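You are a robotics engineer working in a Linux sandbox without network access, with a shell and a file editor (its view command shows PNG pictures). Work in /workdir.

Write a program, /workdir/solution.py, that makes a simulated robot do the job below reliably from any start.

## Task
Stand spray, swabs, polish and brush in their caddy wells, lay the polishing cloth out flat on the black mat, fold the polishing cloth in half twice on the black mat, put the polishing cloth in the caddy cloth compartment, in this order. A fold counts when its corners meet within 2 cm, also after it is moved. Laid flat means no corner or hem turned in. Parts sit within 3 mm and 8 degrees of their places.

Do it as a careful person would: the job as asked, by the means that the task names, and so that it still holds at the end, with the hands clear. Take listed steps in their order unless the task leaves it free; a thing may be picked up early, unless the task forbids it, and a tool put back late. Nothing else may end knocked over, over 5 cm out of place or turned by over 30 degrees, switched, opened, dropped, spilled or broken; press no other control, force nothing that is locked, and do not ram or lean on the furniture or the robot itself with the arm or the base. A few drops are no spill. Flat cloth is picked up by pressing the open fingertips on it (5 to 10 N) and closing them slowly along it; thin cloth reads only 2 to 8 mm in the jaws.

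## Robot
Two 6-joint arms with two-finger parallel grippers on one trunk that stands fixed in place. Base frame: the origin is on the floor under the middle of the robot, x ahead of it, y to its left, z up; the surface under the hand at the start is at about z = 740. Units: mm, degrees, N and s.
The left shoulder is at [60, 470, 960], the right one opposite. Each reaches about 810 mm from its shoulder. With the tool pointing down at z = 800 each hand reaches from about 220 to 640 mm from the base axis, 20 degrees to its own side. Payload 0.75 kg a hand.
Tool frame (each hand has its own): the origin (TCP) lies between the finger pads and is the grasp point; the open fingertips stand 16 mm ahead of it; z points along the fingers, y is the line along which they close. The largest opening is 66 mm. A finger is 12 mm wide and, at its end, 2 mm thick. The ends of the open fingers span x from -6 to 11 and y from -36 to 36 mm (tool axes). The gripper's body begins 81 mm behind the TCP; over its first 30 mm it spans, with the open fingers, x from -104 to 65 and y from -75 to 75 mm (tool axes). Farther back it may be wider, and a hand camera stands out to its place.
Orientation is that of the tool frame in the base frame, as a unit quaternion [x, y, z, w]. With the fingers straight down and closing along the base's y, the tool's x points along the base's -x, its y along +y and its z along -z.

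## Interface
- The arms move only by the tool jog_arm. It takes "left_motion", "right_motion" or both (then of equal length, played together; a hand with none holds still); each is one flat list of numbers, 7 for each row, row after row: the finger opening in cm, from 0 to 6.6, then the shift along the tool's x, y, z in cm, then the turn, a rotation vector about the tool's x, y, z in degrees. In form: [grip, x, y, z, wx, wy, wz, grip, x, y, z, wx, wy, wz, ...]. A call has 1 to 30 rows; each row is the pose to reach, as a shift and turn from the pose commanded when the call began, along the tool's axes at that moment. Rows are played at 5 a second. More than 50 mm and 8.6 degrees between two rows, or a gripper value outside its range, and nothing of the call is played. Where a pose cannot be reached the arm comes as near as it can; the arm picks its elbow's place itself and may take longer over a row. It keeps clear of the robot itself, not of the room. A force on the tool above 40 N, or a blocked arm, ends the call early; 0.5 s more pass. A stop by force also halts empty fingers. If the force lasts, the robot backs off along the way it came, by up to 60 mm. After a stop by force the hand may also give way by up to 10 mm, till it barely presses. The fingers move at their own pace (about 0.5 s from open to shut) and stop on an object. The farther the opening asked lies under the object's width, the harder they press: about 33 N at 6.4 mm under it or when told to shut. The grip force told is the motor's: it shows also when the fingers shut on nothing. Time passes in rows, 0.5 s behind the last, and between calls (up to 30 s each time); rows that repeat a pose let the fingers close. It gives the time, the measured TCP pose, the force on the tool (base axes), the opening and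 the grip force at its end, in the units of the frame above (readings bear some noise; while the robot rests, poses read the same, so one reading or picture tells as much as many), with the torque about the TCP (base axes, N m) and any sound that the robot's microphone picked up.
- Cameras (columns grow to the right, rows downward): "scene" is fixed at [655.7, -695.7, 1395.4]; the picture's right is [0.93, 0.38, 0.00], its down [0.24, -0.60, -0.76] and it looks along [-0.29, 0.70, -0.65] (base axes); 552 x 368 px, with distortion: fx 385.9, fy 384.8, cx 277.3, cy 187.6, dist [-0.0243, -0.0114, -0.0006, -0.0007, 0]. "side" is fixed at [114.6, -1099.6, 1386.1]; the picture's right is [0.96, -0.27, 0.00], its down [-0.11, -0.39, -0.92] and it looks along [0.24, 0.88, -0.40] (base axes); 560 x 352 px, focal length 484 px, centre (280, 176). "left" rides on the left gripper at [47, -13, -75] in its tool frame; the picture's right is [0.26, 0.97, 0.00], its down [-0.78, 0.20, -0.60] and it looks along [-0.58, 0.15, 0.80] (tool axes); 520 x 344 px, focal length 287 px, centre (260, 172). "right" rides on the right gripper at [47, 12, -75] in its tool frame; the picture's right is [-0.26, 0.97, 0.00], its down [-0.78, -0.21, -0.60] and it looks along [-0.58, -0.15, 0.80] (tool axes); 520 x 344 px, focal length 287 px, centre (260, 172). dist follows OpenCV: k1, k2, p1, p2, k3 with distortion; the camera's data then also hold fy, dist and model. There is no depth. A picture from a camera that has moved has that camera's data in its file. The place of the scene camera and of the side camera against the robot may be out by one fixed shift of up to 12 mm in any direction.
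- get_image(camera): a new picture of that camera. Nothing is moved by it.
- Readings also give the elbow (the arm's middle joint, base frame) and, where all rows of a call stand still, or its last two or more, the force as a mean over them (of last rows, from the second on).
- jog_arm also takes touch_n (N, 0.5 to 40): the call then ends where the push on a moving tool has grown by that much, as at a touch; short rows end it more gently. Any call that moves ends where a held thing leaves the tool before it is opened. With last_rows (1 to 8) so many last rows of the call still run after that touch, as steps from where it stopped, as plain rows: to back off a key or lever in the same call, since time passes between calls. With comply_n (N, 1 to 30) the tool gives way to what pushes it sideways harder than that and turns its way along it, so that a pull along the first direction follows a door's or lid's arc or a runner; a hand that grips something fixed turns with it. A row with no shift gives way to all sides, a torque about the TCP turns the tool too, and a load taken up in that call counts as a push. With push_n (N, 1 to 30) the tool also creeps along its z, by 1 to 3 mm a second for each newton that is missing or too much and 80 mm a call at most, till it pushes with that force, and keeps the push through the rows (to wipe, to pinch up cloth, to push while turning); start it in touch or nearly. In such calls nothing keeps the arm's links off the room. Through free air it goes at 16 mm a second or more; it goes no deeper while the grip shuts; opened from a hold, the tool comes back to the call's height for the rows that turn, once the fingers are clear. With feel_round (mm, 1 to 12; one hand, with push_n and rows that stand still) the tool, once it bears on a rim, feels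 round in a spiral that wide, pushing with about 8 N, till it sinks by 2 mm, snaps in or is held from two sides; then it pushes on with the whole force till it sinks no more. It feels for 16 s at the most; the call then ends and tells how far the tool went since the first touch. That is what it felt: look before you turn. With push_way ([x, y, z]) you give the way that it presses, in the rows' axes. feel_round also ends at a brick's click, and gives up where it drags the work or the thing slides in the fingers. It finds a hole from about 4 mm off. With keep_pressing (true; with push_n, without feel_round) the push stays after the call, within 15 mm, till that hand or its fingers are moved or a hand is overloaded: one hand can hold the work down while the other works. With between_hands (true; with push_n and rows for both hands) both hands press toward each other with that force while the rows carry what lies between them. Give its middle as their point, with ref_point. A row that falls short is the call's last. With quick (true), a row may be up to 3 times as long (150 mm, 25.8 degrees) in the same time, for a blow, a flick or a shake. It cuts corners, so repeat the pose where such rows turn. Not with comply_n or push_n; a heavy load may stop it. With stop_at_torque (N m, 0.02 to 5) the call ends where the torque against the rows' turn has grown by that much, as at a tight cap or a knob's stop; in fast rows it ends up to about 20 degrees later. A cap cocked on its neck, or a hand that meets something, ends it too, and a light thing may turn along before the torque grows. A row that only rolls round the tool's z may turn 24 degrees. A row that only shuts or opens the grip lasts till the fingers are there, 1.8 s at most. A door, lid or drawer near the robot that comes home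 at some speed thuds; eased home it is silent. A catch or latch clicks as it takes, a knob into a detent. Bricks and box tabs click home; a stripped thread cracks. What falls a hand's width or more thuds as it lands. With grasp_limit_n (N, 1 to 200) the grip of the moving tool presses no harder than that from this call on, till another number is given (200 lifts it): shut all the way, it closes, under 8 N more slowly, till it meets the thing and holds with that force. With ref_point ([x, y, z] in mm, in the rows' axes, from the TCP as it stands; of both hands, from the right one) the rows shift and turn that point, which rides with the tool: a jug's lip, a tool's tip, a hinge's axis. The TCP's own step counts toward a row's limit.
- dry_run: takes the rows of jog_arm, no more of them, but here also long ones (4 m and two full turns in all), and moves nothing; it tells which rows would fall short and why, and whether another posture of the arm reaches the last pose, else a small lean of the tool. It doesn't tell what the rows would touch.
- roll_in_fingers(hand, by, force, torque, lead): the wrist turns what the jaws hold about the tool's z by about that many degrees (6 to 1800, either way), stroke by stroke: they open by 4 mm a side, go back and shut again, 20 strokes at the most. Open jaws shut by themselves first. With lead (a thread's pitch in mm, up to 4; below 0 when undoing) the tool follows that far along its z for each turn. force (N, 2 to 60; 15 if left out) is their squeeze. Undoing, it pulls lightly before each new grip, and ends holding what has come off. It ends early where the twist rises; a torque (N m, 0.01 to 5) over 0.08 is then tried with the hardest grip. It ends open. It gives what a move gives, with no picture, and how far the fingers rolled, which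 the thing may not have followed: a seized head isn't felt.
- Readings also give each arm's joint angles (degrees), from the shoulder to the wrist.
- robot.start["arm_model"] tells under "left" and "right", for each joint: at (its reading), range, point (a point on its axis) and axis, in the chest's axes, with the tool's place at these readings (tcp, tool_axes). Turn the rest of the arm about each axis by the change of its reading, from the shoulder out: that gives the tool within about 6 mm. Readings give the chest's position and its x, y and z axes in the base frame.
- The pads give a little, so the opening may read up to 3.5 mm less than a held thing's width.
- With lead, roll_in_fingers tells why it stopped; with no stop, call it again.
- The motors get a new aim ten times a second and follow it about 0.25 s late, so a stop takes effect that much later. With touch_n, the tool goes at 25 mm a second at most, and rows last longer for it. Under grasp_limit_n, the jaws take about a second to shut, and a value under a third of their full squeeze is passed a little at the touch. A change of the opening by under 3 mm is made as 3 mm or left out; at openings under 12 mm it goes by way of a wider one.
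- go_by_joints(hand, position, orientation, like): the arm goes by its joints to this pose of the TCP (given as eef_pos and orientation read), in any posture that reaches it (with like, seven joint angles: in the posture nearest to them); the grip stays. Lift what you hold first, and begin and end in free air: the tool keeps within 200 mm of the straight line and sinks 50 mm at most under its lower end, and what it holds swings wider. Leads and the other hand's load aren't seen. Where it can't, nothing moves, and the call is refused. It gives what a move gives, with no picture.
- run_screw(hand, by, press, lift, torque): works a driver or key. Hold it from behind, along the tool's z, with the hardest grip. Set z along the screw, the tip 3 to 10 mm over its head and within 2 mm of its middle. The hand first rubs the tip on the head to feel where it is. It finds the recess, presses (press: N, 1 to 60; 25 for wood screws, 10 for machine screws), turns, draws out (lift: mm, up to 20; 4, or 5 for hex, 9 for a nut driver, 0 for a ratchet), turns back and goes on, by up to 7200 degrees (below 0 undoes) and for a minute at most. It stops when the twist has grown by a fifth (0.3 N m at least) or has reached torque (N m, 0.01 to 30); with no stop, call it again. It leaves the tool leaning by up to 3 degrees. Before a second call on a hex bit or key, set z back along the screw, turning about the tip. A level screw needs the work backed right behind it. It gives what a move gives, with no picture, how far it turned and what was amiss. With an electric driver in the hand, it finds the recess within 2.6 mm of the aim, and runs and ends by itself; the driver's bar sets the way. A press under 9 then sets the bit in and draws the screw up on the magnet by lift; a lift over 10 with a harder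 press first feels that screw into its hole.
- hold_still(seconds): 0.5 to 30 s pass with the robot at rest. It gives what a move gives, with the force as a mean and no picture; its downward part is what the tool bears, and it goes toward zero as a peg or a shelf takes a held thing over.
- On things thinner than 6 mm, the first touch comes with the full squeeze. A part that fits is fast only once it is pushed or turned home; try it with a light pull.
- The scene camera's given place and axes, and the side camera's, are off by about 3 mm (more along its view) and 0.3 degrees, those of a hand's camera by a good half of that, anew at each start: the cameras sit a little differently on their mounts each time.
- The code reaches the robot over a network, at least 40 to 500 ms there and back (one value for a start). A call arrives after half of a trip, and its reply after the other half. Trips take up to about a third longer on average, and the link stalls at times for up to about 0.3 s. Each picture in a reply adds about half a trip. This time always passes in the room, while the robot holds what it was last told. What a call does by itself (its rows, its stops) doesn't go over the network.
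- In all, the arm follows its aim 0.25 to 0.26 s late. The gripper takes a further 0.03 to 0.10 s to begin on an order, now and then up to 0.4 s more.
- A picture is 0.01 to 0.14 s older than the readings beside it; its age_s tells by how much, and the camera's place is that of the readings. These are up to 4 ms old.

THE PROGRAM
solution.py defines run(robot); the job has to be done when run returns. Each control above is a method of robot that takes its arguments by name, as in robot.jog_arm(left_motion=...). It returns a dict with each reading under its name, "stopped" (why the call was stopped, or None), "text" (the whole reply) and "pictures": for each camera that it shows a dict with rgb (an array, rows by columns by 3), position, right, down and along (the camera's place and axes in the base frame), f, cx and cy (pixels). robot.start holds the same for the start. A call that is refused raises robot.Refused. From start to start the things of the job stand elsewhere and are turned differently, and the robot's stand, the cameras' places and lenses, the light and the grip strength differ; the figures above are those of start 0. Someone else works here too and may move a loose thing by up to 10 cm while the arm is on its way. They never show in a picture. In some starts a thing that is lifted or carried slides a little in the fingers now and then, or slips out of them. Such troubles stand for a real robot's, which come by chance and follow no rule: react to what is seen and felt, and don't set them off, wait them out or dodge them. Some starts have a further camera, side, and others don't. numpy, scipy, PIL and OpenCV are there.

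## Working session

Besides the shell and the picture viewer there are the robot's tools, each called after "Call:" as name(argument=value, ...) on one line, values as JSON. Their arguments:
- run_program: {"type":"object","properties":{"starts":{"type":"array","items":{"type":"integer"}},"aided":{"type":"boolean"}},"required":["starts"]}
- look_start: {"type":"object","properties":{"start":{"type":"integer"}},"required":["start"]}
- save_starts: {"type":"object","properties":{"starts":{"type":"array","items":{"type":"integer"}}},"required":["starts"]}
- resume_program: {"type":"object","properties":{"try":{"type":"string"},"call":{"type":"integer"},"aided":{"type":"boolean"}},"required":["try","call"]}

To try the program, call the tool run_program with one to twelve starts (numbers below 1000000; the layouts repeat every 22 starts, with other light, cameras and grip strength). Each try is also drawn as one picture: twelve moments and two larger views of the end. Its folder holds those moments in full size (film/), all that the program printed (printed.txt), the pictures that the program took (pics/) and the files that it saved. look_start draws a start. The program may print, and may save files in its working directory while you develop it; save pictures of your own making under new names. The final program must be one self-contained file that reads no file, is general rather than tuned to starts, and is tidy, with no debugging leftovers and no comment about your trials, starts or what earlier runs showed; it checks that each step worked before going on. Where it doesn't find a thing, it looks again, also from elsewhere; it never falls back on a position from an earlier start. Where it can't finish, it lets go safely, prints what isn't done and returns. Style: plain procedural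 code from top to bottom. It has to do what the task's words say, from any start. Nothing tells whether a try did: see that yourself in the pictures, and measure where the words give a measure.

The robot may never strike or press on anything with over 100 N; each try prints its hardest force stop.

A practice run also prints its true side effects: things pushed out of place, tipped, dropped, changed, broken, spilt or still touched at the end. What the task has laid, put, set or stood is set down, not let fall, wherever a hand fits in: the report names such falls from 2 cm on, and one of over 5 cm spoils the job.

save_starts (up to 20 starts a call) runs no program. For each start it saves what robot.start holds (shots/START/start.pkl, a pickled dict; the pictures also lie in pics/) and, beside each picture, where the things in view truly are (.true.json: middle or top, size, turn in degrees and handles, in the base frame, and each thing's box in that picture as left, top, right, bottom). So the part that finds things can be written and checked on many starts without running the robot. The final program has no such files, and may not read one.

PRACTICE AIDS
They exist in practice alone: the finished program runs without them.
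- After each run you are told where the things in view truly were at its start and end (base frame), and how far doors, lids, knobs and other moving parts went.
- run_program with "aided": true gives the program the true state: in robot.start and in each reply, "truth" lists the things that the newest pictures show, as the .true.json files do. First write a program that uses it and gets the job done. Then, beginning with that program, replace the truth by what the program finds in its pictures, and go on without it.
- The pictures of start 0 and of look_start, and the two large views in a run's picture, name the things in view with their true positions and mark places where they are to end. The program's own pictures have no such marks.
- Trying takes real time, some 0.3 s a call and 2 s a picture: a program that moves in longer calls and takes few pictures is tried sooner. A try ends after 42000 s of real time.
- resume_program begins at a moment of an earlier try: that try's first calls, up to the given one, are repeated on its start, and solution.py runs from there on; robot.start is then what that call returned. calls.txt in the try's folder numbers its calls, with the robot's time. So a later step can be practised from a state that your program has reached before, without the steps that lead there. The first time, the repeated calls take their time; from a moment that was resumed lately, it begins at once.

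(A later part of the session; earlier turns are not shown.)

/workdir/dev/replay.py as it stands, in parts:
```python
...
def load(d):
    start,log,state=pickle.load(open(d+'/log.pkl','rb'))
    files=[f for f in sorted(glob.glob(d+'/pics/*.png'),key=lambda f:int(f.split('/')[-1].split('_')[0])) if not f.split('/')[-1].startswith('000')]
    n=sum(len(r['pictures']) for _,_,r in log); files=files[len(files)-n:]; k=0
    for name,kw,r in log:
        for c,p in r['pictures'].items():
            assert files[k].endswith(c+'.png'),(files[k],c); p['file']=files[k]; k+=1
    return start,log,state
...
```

```bash
cd /workdir && sed -n 1500,1980p solution.py
```

```text
    """The place x behind the nearest line of the mat on which the hands work, and y left of its middle."""
    return from_frame(frame("mat"), (max(20 - MAT_HALF[0], 242 - frame("mat")[0]) + x, y))


def best_y():
    """How far left of the mat's middle both hands work best, with the fingers clear of the caddy."""
    return np.clip(-40 - frame("mat")[1], -25, 10)


def within_reach(hand, xy):
    arm = xy - SHOULDER[hand][:2]
    return xy - unit(arm) * max(norm(arm) - 565, 0)


def lies_on_mat(cloth):
    return (np.abs(to_frame(frame("mat"), cloth.edge)) < MAT_HALF + 4).all()


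def hem_end(corner, sign):
    """A corner as the end of the hem that leaves it anticlockwise (1) or clockwise (-1).

    Gives the point, and the headings along that hem and across it.
    """
    return corner.point, corner.bisector - sign * np.pi / 4, corner.bisector + sign * np.pi / 4


def pinch_place(point, along, across):
    """Where to pinch beside the end of a hem, and the yaws that close across the hem."""
    return point + ALONG_HEM * direction(along) + INSET * direction(across), [along, along + np.pi]


def pull(cloth, corner, end):
    """Draws a corner over the mat to the place end; tells whether a hand could reach it."""
    for hand, sign in product(("right", "left"), (1, -1)):
        goal = within_reach(hand, end)
        turn = np.clip(0.7 * wrap(frame("mat")[2] - 0.9 - corner.bisector), -0.8, 0.8)
        grips = best_grips({hand: grip_options(hand, *pinch_place(*hem_end(corner, sign)), turn, goal)})
        if grips:
            if pinch(cloth, grips, 35.0, 45, thickest=9):
                ends = {hand: (goal, grips[hand][1] + turn, 0.0)}
                carry([(between(grips, ends, share), 25, 0) for share in (0.3, 0.6, 1)], None, 100)
                smooth_out(ends, hem_end(corner, sign)[2] + turn)
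            return True
    return False


def uncurl(cloth):
    """Draws the cloth's nearest lobe away from its raised edge, so that a corner curled under there trails out.

    The edge is raised where some view shows cloth outside it. Returns the step's name, or None if there is no
    such edge within reach.
    """
    tip = cloth.edge[cloth.edge[:, 0] < cloth.edge[:, 0].min() + 22].mean(0)
    xy = tip + 26 * unit(cloth.middle - tip)
    outside = np.fmax.reduce(cloth_layers(cloth.views, cloth.edge - 6 * cloth.inward, TABLE + 2))
    raised = cloth.edge[(outside > 0.5) & (norm(cloth.edge - tip) < 65)]
    if len(raised) < 12:
        return None
    away = unit(unit(cloth.middle - xy) + 2 * unit(xy - raised.mean(0)))
    xy = xy + 4 * away
    for hand in HANDS[::-1]:
        if grips := best_grips({hand: grip_options(hand, xy, [outward(hand, xy)])}):
            return "uncurl" if stroke(cloth, grips, {hand: 50 * at(away, 0)}) else "miss"
    return None


def make_hold(score, places, length, facing, crosswise=None, thickest=9.0):
    """Two places to lift the cloth by, anticlockwise, with the promise of laying it flat and the length between them.

    crosswise is the added cost of closing along the hem rather than across it; None rules that out.
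    """
    crosswise = 0.4 if crosswise is None and not facing else crosswise
    return SimpleNamespace(score=score, places=places, length=length, facing=facing, crosswise=crosswise,
                           thickest=thickest)


def spread(cloth, hold, goal=None):
    """Lifts the cloth at two places and lays it out on the mat; returns the step's name, or None if out of reach.

    A hem that faces the robot stays on its side. Otherwise the hands go away from the robot, so that the
    corners that hang lowest come to lie where they are best reached.
    """
    yaw = frame("mat")[2] + (0 if hold.facing else 0.15)
    middle = on_mat(25, best_y()) if hold.facing else on_mat(max(275, 545 - on_mat(0, 0)[0]), best_y() + 20)
    middle, yaw = goal or (middle, yaw)
    for hands in (HANDS,) if hold.facing else (HANDS[::-1], HANDS):
        places, options, turns, corners = dict(zip(hands, hold.places)), {}, {}, {}
        if abs(wrap(heading(places["left"][0] - places["right"][0]) - np.pi / 2)) > 1.75:
            continue
        for hand in HANDS:
            point, along, across = places[hand]
            corners[hand] = middle + SIGN[hand] * hold.length / 2 * direction(yaw + np.pi / 2)
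            turns[hand] = wrap(yaw - SIGN[hand] * np.pi / 2 - along)
            options[hand] = grip_options(hand, *pinch_place(point, along, across), turns[hand], corners[hand])
            if hold.crosswise is not None:
                options[hand] += [(cost + hold.crosswise, grip) for cost, grip in
                                  grip_options(hand, *pinch_place(point, across, along), turns[hand], corners[hand])]
        grips = best_grips(options, 23.0, (160, 285))
        if grips:
            S.held = [grip[0] for grip in grips.values()]
            if not pinch(cloth, grips, 35.0, 45, thickest=hold.thickest):
                return "miss"
            ends = {hand: (from_frame(np.r_[corners[hand], turns[hand]], xy - places[hand][0]), start + turns[hand], 0)
                    for hand, (xy, start, _) in grips.items()}
            level = best_grips({hand: grip_options(hand, xy, [end]) for hand, (xy, end, _) in ends.items()})
            way = yaw if hold.facing else yaw + np.pi
            drag_lay(grips, level or ends, way, SPREAD_PATH)
            if level:
                smooth_out(level, way)
            else:
                let_go(ends, yaw, roll=0.0)
            S.held = list(corners.values())
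            return "spread" if hold.facing else "turn"
    return None


def find_holds(cloth, corners):
    """Pairs of places at which two hands might lift the cloth.

    Best are both ends of a hem, then a corner and a place along its hem, then any two tips far apart.
    """
    holds, count = [], len(cloth.edge)

    def add(weights, score, places, length):
        for weight, facing in zip(weights, (True, False)):
            holds.append(make_hold(weight * score, places, length, facing))

    for a, b in permutations(corners, 2):
        arc, chord, places = (b.index - a.index) % count, norm(a.point - b.point), [hem_end(a, 1), hem_end(b, -1)]
        likely = np.exp(-((arc - SIDE + 8) / 40) ** 2) * ramp(chord, 130, 245) ** 2 * ramp(chord, SIDE + 20, SIDE + 8)
        add((1.6, 0.6), likely * a.quality * b.quality, places, SIDE - 3)
        if arc < count / 2 and chord > 180:
            add((0.006, 0.02), (chord / SIDE) ** 2 * (0.5 + a.quality + b.quality), places, min(chord - 15, 335))
    for corner, sign, arc in product(corners, (1, -1), range(280, 160, -22)):
        hem = cloth.edge[(corner.index + sign * np.arange(arc)) % count]
        along = heading(hem[-30] - hem[-1])
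        place = (hem[-1], along, along - sign * np.pi / 2)
        innermost = pinch_place(*place)[0] + 16 * direction(place[2])
        if cv2.pointPolygonTest(cloth.edge.astype(np.float32), tuple(innermost), True) > 4:
            score = corner.quality * (arc / 280) ** 2 * ramp(norm(hem[-1] - hem[0]) / arc, 0.88, 0.97)
            add((0.07, 0.25), score, [hem_end(corner, sign), place][::sign], arc)
    return [hold for hold in holds if hold.score > 0.001]


def side_hold(cloth, box, side, score, facing, deeper=0.0, **options):
    """A hold at the ends of the straight part of the outline's near (0) or far (2) side, or that much deeper."""
    along = heading(box.corners[side] - box.corners[side - 1])
    across = along + np.pi / 2
    onward, off = to_frame(np.r_[box.corners[side], along], cloth.edge).T
    ends = [(sign * onward - 4 * np.abs(off)).argmax() for sign in (-1, 1)]
    first, last = cloth.edge[ends] + deeper * direction(across)
    places = [(first, along, across), (last, along + np.pi, across)]
    return make_hold(score, places, min(norm(last - first), SIDE) - 3, facing, **options)


def near_side_whole(box, most):
    return box.sides[::2].min() > SIDE - 18 and max(box.hollow, *box.dents[::3]) < most


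def open_up(cloth, box, last, dice):
    """Takes one step with a cloth that does not lie flat; returns its name.

    The places that were held last count for less, as they did not lead to a flat cloth. A turn has
    brought fresh corners near, so the next step spreads the cloth from there.
    """
    corners = find_corners(cloth)
    for corner in corners:
        fresh = min([ramp(norm(corner.point - xy), 40, 100) for xy in S.held], default=1)
        corner.blunt = corner.quality < 0.5
        corner.quality = (corner.quality + 0.05) * (0.3 + 0.7 * fresh) * dice.uniform(0.8, 1)
    corners.sort(key=lambda corner: -corner.quality)
    S.held = []
    for corner in corners if last in (None, "uncurl") else []:
        inward = cloth.middle - corner.point
        if inward[0] > max(0.65 * norm(inward), 55 if last is None else 35):
            if corner.blunt and last is None and (step := uncurl(cloth)):
                return step
            if pull(cloth, corner, on_mat(55, min(to_frame(frame("mat"), corner.point)[1] + 140, 120))):
                return "pull"
    holds = find_holds(cloth, corners)
    if last == "turn" and cloth.share > 0.6:
        holds.append(side_hold(cloth, box, 0, 0.08, True))
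    elif last in ("draw", "iron") and cloth.share > 0.85:
        holds.append(side_hold(cloth, box, 0, 9, near_side_whole(box, 13) and dice.random() < 0.7))
    holds.sort(key=lambda hold: -hold.score * (0.02 if last == "turn" and not hold.facing else 1))
    for hold in holds:
        if step := spread(cloth, hold):
            return step
    if any(pull(cloth, corner, on_mat(100, 0) + 0.3 * (corner.point - cloth.middle)) for corner in corners):
        return "pull"
    raise Unfinished("the cloth lies out of reach")


def draw_flat(cloth, box):
    """Draws the cloth away by its far corners, which unrolls the near hem; tells whether there was room for it."""
    _, right, left, _ = box.corners
    along = unit(left - right)
    away = np.array([along[1], -along[0]])
    depth = to_frame(np.r_[(left + right) / 2, heading(away)], cloth.edge)[:, 0]
    near = (depth < -SIDE / 2) & (cloth.inward @ away > 0.6)
    distance = np.clip(2 * (SIDE + depth[near].max()) + 20, 40, 110) if near.any() else 110
    x, y = to_frame(frame("mat"), (left + right) / 2)
    x = next(x for x in np.arange(min(x + distance, MAT_HALF[0] - 70), -400, -4)
             if norm(from_frame(frame("mat"), (x - SIDE / 2, best_y() + SIDE / 2)) - SHOULDER["left"][:2]) < 626)
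    distance = x - to_frame(frame("mat"), (left + right) / 2)[0]
    y += np.clip(best_y() - y, -distance / 3, distance / 3)
    yaw = heading(away) + np.clip(wrap(frame("mat")[2] - heading(away)), -distance / 600, distance / 600)
    goal, now = np.r_[from_frame(frame("mat"), (x, y)), yaw], np.r_[(left + right) / 2, heading(away)]
    grips, shifts = {}, {}
    for hand, back in product(HANDS, range(110, 10, -8)):
        place = np.array([-back, SIGN[hand] * (norm(left - right) / 2 - 14)])
        start, end = from_frame(now, place), from_frame(goal, place + [0, SIGN[hand] * (SIDE - norm(left - right)) / 2])
        options = grip_options(hand, end, [outward(hand, end)])
        if options and options[0][1][2] < 0.65 and reachable(hand, *tip_pose((start, *options[0][1][1:]))):
            grips[hand], shifts[hand] = (start, *options[0][1][1:]), at(end - start, 0)
    if distance < 25 or len(grips) < 2:
        return False
    if stroke(cloth, grips, shifts):
        S.held = [xy + distance * away for xy in S.held]
    return True


def is_flat(cloth, box, slack):
    """No corner or hem is turned in, and no side falls short by more than slack."""
    return (cloth.share > 0.94 and box.hollow < 10 and box.dents.max() < 12 and box.sides.min() > SIDE - slack
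            and lies_on_mat(cloth))


def flatten(cloth, box, history):
    """Takes one step with a cloth that lies nearly flat; returns its name, or None if none is of use.

    Ironing takes out the creases between the ends of the shorter diagonal.
    """
    recent = list(takewhile(lambda step: step in ("draw", "iron"), history[::-1]))
    S.ironed = S.ironed if "iron" in recent else []
    far_side_whole = box.sides[1] > SIDE - 28 and box.dents[1:3].max() < (24 if "turn" in history else 12)
    if cloth.share > 0.8 and far_side_whole and not (near_side_whole(box, 9) and lies_on_mat(cloth)):
        if recent.count("draw") < 2 and draw_flat(cloth, box):
            return "draw"
    if cloth.share < 0.92 or box.dents[::3].max() > 14 or box.dents.max() > 24:
        return None
    missing = SIDE * np.sqrt(2) - norm(box.tips[:2] - box.tips[2:])
    right = missing.argmax()
    slack = (box.sides.min() < SIDE - 14 or box.hollow > 10 or box.dents.max() > 12
             or right not in S.ironed and missing[right] > (18 if S.ironed and "turn" not in history else 10))
    distance = np.clip(missing[right] / 2 + 14, 20, 32)
    if slack and S.ironed.count(right) < 2 and stretch(cloth, box.tips[[right + 2, right]], 9, distance):
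        S.ironed.append(right)
        return "iron"
    return None


# ---------------------------------------------------------------- folding and stowing the cloth

def line_grips(line, insets, end, across_end):
    """Grips at the ends of a fold's line (left end first), and the same grips with the line's middle at end."""
    across = heading(line[0] - line[1])
    turn = wrap(across_end - across)
    places = {hand: xy - SIGN[hand] * inset * direction(across) for hand, xy, inset in zip(HANDS, line, insets)}
    span = norm(places["left"] - places["right"])
    ends = {hand: end + SIGN[hand] * span / 2 * direction(across_end) for hand in HANDS}
    grips = best_grips({hand: grip_options(hand, places[hand], [across, across + np.pi], turn, ends[hand])
                        for hand in HANDS}, 24.0)
    return grips, grips and {hand: (ends[hand], yaw + turn, lean * (hand == "left"))
                             for hand, (_, yaw, lean) in grips.items()}


def fold_first(cloth, box):
    """Lifts the cloth by the middles of its side hems and lays it down doubled; returns the step's name.

    It is laid askew, so that both hands reach the next fold's line.
    """
    near_right, far_right, far_left, near_left = box.corners
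    aside = ramp(frame("mat")[1], -50, 0)
    way = frame("mat")[2] - ASKEW - 0.2 * aside
    middle = on_mat(np.clip(410 - on_mat(0, 0)[0], 135 + 15 * aside, 150), -12 - 24 * aside)
    end = middle - SIDE / 4 * direction(way)
    creased = np.sign(np.mean([(xy - cloth.middle) @ direction(box.yaw) for xy in S.held] or [0]))
    line = [(near + far) / 2 + creased * 0.35 * np.clip(296 - side, 0, 12) * unit(far - near)
            for near, far, side in ((near_left, far_left, box.sides[2]), (near_right, far_right, box.sides[0]))]
    grips, ends = line_grips(line, (HEM, HEM), end, way + np.pi / 2)
    if not grips:
        return None
    if not pinch(cloth, grips, 34.0, 170):
        return "miss"
    drag_lay(grips, ends, way, HALF_PATH)
    let_go(ends, way, roll=0.6)
    S.held, S.hem_way = [grip[0] for grip in ends.values()], way
    return "fold1"


def straighten(cloth, box):
    """Draws the ends of the doubled cloth apart, nearer to its shorter side; tells whether the hands reach them."""
    across, along = to_frame(np.r_[cloth.middle, box.yaw], cloth.edge).T
    for line in (np.clip(2 * (box.sides[3] - box.sides[1]), -40, 25), 0):
        ends = cloth.edge[[(SIGN[hand] * along - 2 * np.abs(across - line)).argmax() for hand in HANDS]]
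        if stretch(cloth, ends, 20, (SIDE - norm(ends[0] - ends[1])) / 2 + 20):
            return True
    return False


def fold_second(cloth, box):
    """The left hand takes the spine and the right hand both layers of the open edge; returns the step's name."""
    near_right, far_right, far_left, near_left = box.corners
    spine, hem = (near_left + near_right) / 2, (far_left + far_right) / 2
    end = on_mat(max(150, 400 - on_mat(0, 0)[0]), np.clip(-41 - frame("mat")[1], -56, 84))
    grips, ends = line_grips([spine, hem], (2.7, 20.0), end, BACKWARDS - np.pi / 2)
    if not grips:
        return None
    if failure := pinch_both_layers(cloth, grips):
        return failure
    span = norm((fingertips("left") - fingertips("right"))[:2]) + 11
    xy, yaw = ends["left"][0] + span * direction(BACKWARDS + np.pi / 2), ends["right"][1]
    ends["right"] = xy, yaw, 0.0
    drag_lay(grips, ends, BACKWARDS, QUARTER_PATH[:4])
    # the farther the hand rolls over, the less the layers stagger, and leaning lets it roll farther
    ends["right"] = xy, yaw, -0.38
    lay(ends, BACKWARDS, QUARTER_PATH[4:])
    let_go(ends, BACKWARDS, 9.5, 0.8)
    S.held = [grip[0] for grip in ends.values()]
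    return "fold2"


def square_up(cloth, box):
    """Nudges the four loose corners from both sides, which lines them up.

    Returns the step's name, or None if the fingers do not fit beside them.
    """
    closed, _, loose, _ = box.corners
    towards = heading(closed - loose)
    xy = loose + 23 * direction(towards)
    hands = sorted(HANDS, key=lambda hand: norm(xy - SHOULDER[hand][:2]))
    grips = next(filter(None, (best_grips({hand: grip_options(hand, xy, [towards])}) for hand in hands)), None)
    if not grips or in_compartment(cloth) and np.abs(to_frame(frame("caddy"), xy) - COMPARTMENT).max() > 61:
        return None
    goals = hover(cloth, grips, OPEN, 70)
    if not goals:
        return "miss"
    touch_down(goals, 3.0)
    for gap in (34.0, 26.0, 20.0):
        work_fingers(goals, gap, 3.0)
        work_fingers(goals, 60.0, 3.0)
    rise(goals, 28)
    return "square"


def unfold(cloth, box, folds, misses):
    """Opens the last fold again: spreads the cloth from the free hem of its top layer. Returns the step's name.

    Two layers in the jaws would stay folded, so after such a miss the hands pinch deeper and the other way round.
    """
    facing = direction(box.yaw)[0] < 0.4
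    deeper = 12.5 * ((folds == 2) + 2 * (not facing) + misses)
    hold = side_hold(cloth, box, 2, 9, facing, deeper, crosswise=0.8 * (-1) ** misses,
                     thickest=2.95 if folds == 1 and misses < 2 else 9.0)
    goal = (on_mat(14 + deeper, np.clip(40 - frame("mat")[1], 0, 105)), -0.24) if folds == 2 else None
    step = spread(cloth, hold, goal)
    if step == "spread" and folds == 2:
        S.hem_way, step = goal[1] - np.pi / 2, "unfold"
    return step


def trail(points, towards):
    """The headings that a cloth takes up while it is drawn along these points."""
    headings = [towards]
    for step in np.diff(points, axis=0):
        headings.append(headings[-1] + norm(step) / 140 * np.sin(heading(step) - headings[-1]))
    return np.array(headings)


def stow(cloth, box):
    """Takes the folded cloth by its closed corner and draws it over the wall into the compartment."""
    closed, _, loose, _ = box.corners
    towards, final = heading(closed - loose), frame("caddy")[2] + np.pi / 4
    inner, opening, inward = 30.0, 40.0, -direction(towards)
    xy = closed + (inner - opening / 2) * inward
    start = closed + inner * inward
    end = from_frame(frame("caddy"), COMPARTMENT + [68, 86] - 0.5 * inner)
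    routes = []
    for x, y in product(range(-150, -20, 10), range(-160, -20, 20)):
        via = from_frame(frame("caddy"), (x, y))
        points = np.r_[np.linspace(start, via, 9), np.linspace(via, end, 9)[1:]]
        headings = trail(points, towards)
        routes.append((300 * abs(headings[-1] - final) + norm(via - start) + norm(end - via), points, headings))
    _, points, headings = min(routes, key=lambda route: route[0])
    grips = best_grips({"left": grip_options("left", xy, [towards - np.pi / 2], final - towards, end)})
    if grips and pinch(cloth, grips, opening, 100, 4.0, 9, at(inward, 0)):
        _, yaw, lean = grips["left"]
        ends = {"left": (end, yaw + final - towards, 0.0)}
        carry([({"left": (point, yaw + now - towards, lean * ramp(k, 6, 0))},
                42 - 12 * ramp(k, 6, 8), 0.4 * ramp(k, 8, 13))
               for k, (point, now) in enumerate(zip(points, headings))], final, 60)
        let_go(ends, final, 16, 0.4)
    return bool(grips)


def is_half(cloth, box):
    return 0.44 < cloth.share < 0.56 and box.depth < 158 and 280 < box.width < 310 and box.dents.max() < 13


def is_quarter(cloth, box):
    return 0.23 < cloth.share < 0.3 and max(box.depth, box.width) < 176 and box.dents[1:].max() < 25


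def in_compartment(cloth):
    return (np.abs(to_frame(frame("caddy"), cloth.middle) - COMPARTMENT) < 45).all()


def fold_and_stow_cloth():
    """Looks at the cloth, takes the step that its shape calls for, and looks again."""
    folds, history, dice = 0, [], np.random.default_rng(0)
    S.held, S.ironed, S.hem_way = [], [], frame("mat")[2] - ASKEW
    for _ in range(40):
        park(*HANDS)
        loosen("caddy", 3, 0.02)
        cloth = see_cloth()
        if not cloth:
            raise Unfinished("the cloth was not found")
        folds = min(folds, 0 if cloth.share > 0.7 else 1 if cloth.share > 0.38 else 2)
        stowed = folds == 2 and in_compartment(cloth)
        if stowed:
            cloth = map_cloth(cloth.views, CADDY_FLOOR + 2)
        box = fit_box(cloth, (frame("mat")[2], S.hem_way, BACKWARDS)[folds])
        misses = len(list(takewhile(lambda step: step == "miss", history[::-1])))
        last = history[-1 - misses] if len(history) > misses else None
        halved = folds and last in ("fold1", "straighten") and is_half(cloth, box)
        rucked = last == "slip" or box.sides[1::2].min() < 286 and history[-2:] != 2 * ["straighten"]
        folded = last in ("fold2", "square", "stow") and is_quarter(cloth, box)
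        ragged = last != "square" or box.dents[2] > 6 and history[-3:] != 3 * ["square"]
        if folded and ragged and misses < 2 and (step := square_up(cloth, box)):
            folds = 2
        elif stowed and folded:
            return
        elif stowed:
            raise Unfinished("the folds have opened in the compartment")
        elif folded and stow(cloth, box):
            step = "stow"
        elif last != "turn" and (step := flatten(cloth, box, history)):
            folds = 0
        elif last != "turn" and is_flat(cloth, box, 19) and (step := fold_first(cloth, box)):
            folds = 1
        elif halved and misses < 3 and (step := fold_second(cloth, box)):
            folds = 2 if step == "fold2" else 1
        elif folds == 1 and rucked and straighten(cloth, box):
            step = "straighten"
        elif folds and misses < 4 and (step := unfold(cloth, box, folds, misses)):
            folds *= step in ("miss", "unfold")
        else:
            folds, step = 0, open_up(cloth, fit_box(cloth, frame("mat")[2]), last, dice)
        history.append(step)
    raise Unfinished("the cloth is not folded and stowed")


# ---------------------------------------------------------------- the job

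def set_down():
    """Lowers whatever a hand still holds till it bears on something, and lets go of it."""
    for hand in HANDS:
        if S.opening[hand] < 1 and grip_width(hand) > 0.7:
            creep(hand, at(pose(hand)[0], TABLE + TIP + 8), aim(hand)[1], 6, free_above=np.inf)
            set_grip(hand, min(grip_width(hand) + 22, OPEN))


def run(robot):
    begin(robot)
    try:
        park(*HANDS)
        find_mat()
        find_caddy()
        for name in BOTTLES:
            stand_bottle(name)
        fold_and_stow_cloth()
    except (Unfinished, robot.Refused) as reason:
        set_down()
        undone = [name for name in BOTTLES if name not in S.filled] + ["polishing cloth"]
        print(f"Not done: {', '.join(undone)} ({reason})")
    park(*HANDS)
```

```bash
cd /workdir && for d in runs/053_start10*; do echo $d $(wc -l < $d/calls.txt) $(tail -1 $d/calls.txt) : $(ls $d/pics | grep scene.png | cut -d_ -f1 | tr '\n' ' '); done; cat runs/053_start1002/pics/239_left.json | head -40; ls runs/053_start1002/pics | grep true | head -3; cat dev/replay.py
```

```text
runs/053_start1000 544 544 714.4 s jog_arm : 000 002 231 269 316 345 387 438 515 547 581
runs/053_start1001 591 591 827.2 s jog_arm : 000 002 227 265 312 352 394 446 528 560 594 628
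runs/053_start1002 547 547 807.4 s jog_arm : 000 002 237 276 324 354 396 447 520 551 586
runs/053_start1003 592 592 829.7 s jog_arm : 000 002 237 276 324 354 396 446 534 566 599 631
runs/053_start1004 583 583 793.1 s jog_arm : 000 002 236 263 301 348 377 418 468 555 586 620
runs/053_start1005 579 579 770.6 s jog_arm : 000 002 230 269 317 347 389 439 520 552 586 617
runs/053_start1006 619 619 1068.2 s jog_arm : 000 002 233 270 318 347 387 429 480 561 593 628 661
runs/053_start1007 577 577 914.8 s jog_arm : 000 002 231 270 318 348 390 441 518 550 584 617
runs/053_start1008 577 577 770.9 s jog_arm : 000 002 229 267 315 344 386 437 516 548 583 615
runs/053_start1009 608 608 870.8 s jog_arm : 000 002 230 257 296 343 371 413 465 549 581 615 646
runs/053_start1010 607 607 829.4 s jog_arm : 000 002 231 258 298 345 374 415 466 550 581 615 645
runs/053_start1011 615 615 904.4 s jog_arm : 000 002 241 269 308 355 384 426 477 555 587 621 652
{"position": [242.1, 6.5, 1048.7], "right": [0.7087, 0.7054, -0.0119], "down": [0.5531, -0.545, 0.6302], "along": [0.438, -0.4532, -0.7764], "f": 287.2, "cx": 260.0, "cy": 172.0, "age_s": 0.035}"""exec-able helpers: load a run's log and replay a program against it"""
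import pickle,glob,cv2,numpy as np,sys
class EndOfLog(BaseException): pass
def load(d):
    start,log,state=pickle.load(open(d+'/log.pkl','rb'))
    files=[f for f in sorted(glob.glob(d+'/pics/*.png'),key=lambda f:int(f.split('/')[-1].split('_')[0])) if not f.split('/')[-1].startswith('000')]
    n=sum(len(r['pictures']) for _,_,r in log); files=files[len(files)-n:]; k=0
    for name,kw,r in log:
        for c,p in r['pictures'].items():
            assert files[k].endswith(c+'.png'),(files[k],c); p['file']=files[k]; k+=1
    return start,log,state
def rgb(p):
    if 'rgb' not in p: p=dict(p,rgb=cv2.imread(p['file'])[...,::-1].copy())
    return p
class Replay:
    class Refused(Exception): pass
    def __init__(s,d,stop=None): s.start,s.log,s.state=load(d); s.i=0; s.stop=stop or len(s.log)
    def __getattr__(s,name):
        def call(**kw):
            if s.i>=s.stop: raise EndOfLog
            n,k,r=s.log[s.i]
            if n!=name or k.get('camera')!=kw.get('camera'): print('diverged at',s.i,n,name); raise EndOfLog
            s.i+=1; return dict(r,pictures={c:rgb(p) for c,p in r['pictures'].items()})
        return call
def views_of(d,G,names=None,final=True,span=(0,10**9)):
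    """yields (call number, view, reading, truth) using the run's final calibration"""
    start,log,state=load(d); S=G['S']; G['begin'](G['SimpleNamespace'](start=start))
    S.caddy_known=True
    for k in ('x','covariance','calibrated','balance'):
        if k in state: setattr(S,k,state[k])
    for i,(n,kw,r) in enumerate(log):
        if 'left_eef_pos' in r: S.reading=r
        for c,p in r['pictures'].items():
            if (names is None or c in names) and span[0]<=i+1<=span[1]: yield i+1,G['make_view'](c,rgb(p)),S.reading,{t['name']:t for t in r.get('truth',[])}
```

```bash
cd /workdir && cat > dev/stages.py <<'E'
"""stages.py out stage rundirs: one hand picture per run at a stage (0 flat, 1 half, 2 quarter, 3 squared, -1 end), found by the long fold-2 gap"""
import sys,glob,json,cv2,numpy as np
out,stage=sys.argv[1],int(sys.argv[2]); tiles=[]
num=lambda p:int(p.split('/')[-1].split('_')[0])
for d in sys.argv[3:]:
    P=sorted(glob.glob(d+'/pics/*.png'),key=num); sc=[num(p) for p in P if 'scene' in p][2:]
    gaps=np.diff(sc); k=np.flatnonzero(gaps>66)[-1]
    n=sc[-1] if stage<0 else sc[k-1+stage]
    best=None
    for p in [p for p in P if n<num(p)<=n+12][:4]:
        im=cv2.imread(p); f=im.astype(float); m=((f[...,0]-f[...,2])/(f.mean(2)+10)>0.25)&(f[...,0]>=f[...,1]-4)&(f.mean(2)>90)
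        _,lab,st,ce=cv2.connectedComponentsWithStats(m.astype(np.uint8)); i=1+st[1:,4].argmax()
        c=json.load(open(p[:-3]+'json')); R=np.array([c['right'],c['down'],c['along']]); o=np.array(c['position'])
        ys,xs=np.nonzero(lab==i); r=np.c_[(xs-c['cx'])/c['f'],(ys-c['cy'])/c['f'],np.ones(len(xs))]@R; t=(742-o[2])/r[:,2]; w=o+r*t[:,None]
        area=(t**3).sum()/abs(742-o[2])/c['f']**2
        if best is None or area>best[0]: best=(area,im,R,o,c,(w[:,:2].min(0)+w[:,:2].max(0))/2)
    _,im,R,o,c,mid=best; half=(200,190,125,125,150)[stage]; N=400
    g=np.linspace(half,-half,N); X,Y=np.meshgrid(g+mid[0],g+mid[1],indexing='ij'); l=(np.stack([X,Y,X*0+742],-1)-o)@R.T
    t=cv2.remap(im,(l[...,0]/l[...,2]*c['f']+c['cx']).astype(np.float32),(l[...,1]/l[...,2]*c['f']+c['cy']).astype(np.float32),cv2.INTER_CUBIC)
    cv2.putText(t,f"{d.split('start')[-1]} @{n}",(4,16),0,0.55,(0,255,255),1); tiles.append(t)
tiles+=[tiles[0]*0]*(-len(tiles)%4)
cv2.imwrite(out,np.vstack([np.hstack(tiles[i:i+4]) for i in range(0,len(tiles),4)]))
E
python3 dev/stages.py view/s0.png 0 runs/053_start10*; python3 dev/stages.py view/s1.png 1 runs/053_start10*; python3 dev/stages.py view/s3.png 3 runs/053_start10*; python3 dev/stages.py view/s4.png -1 runs/053_start10*
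```

```text
(no output)
```

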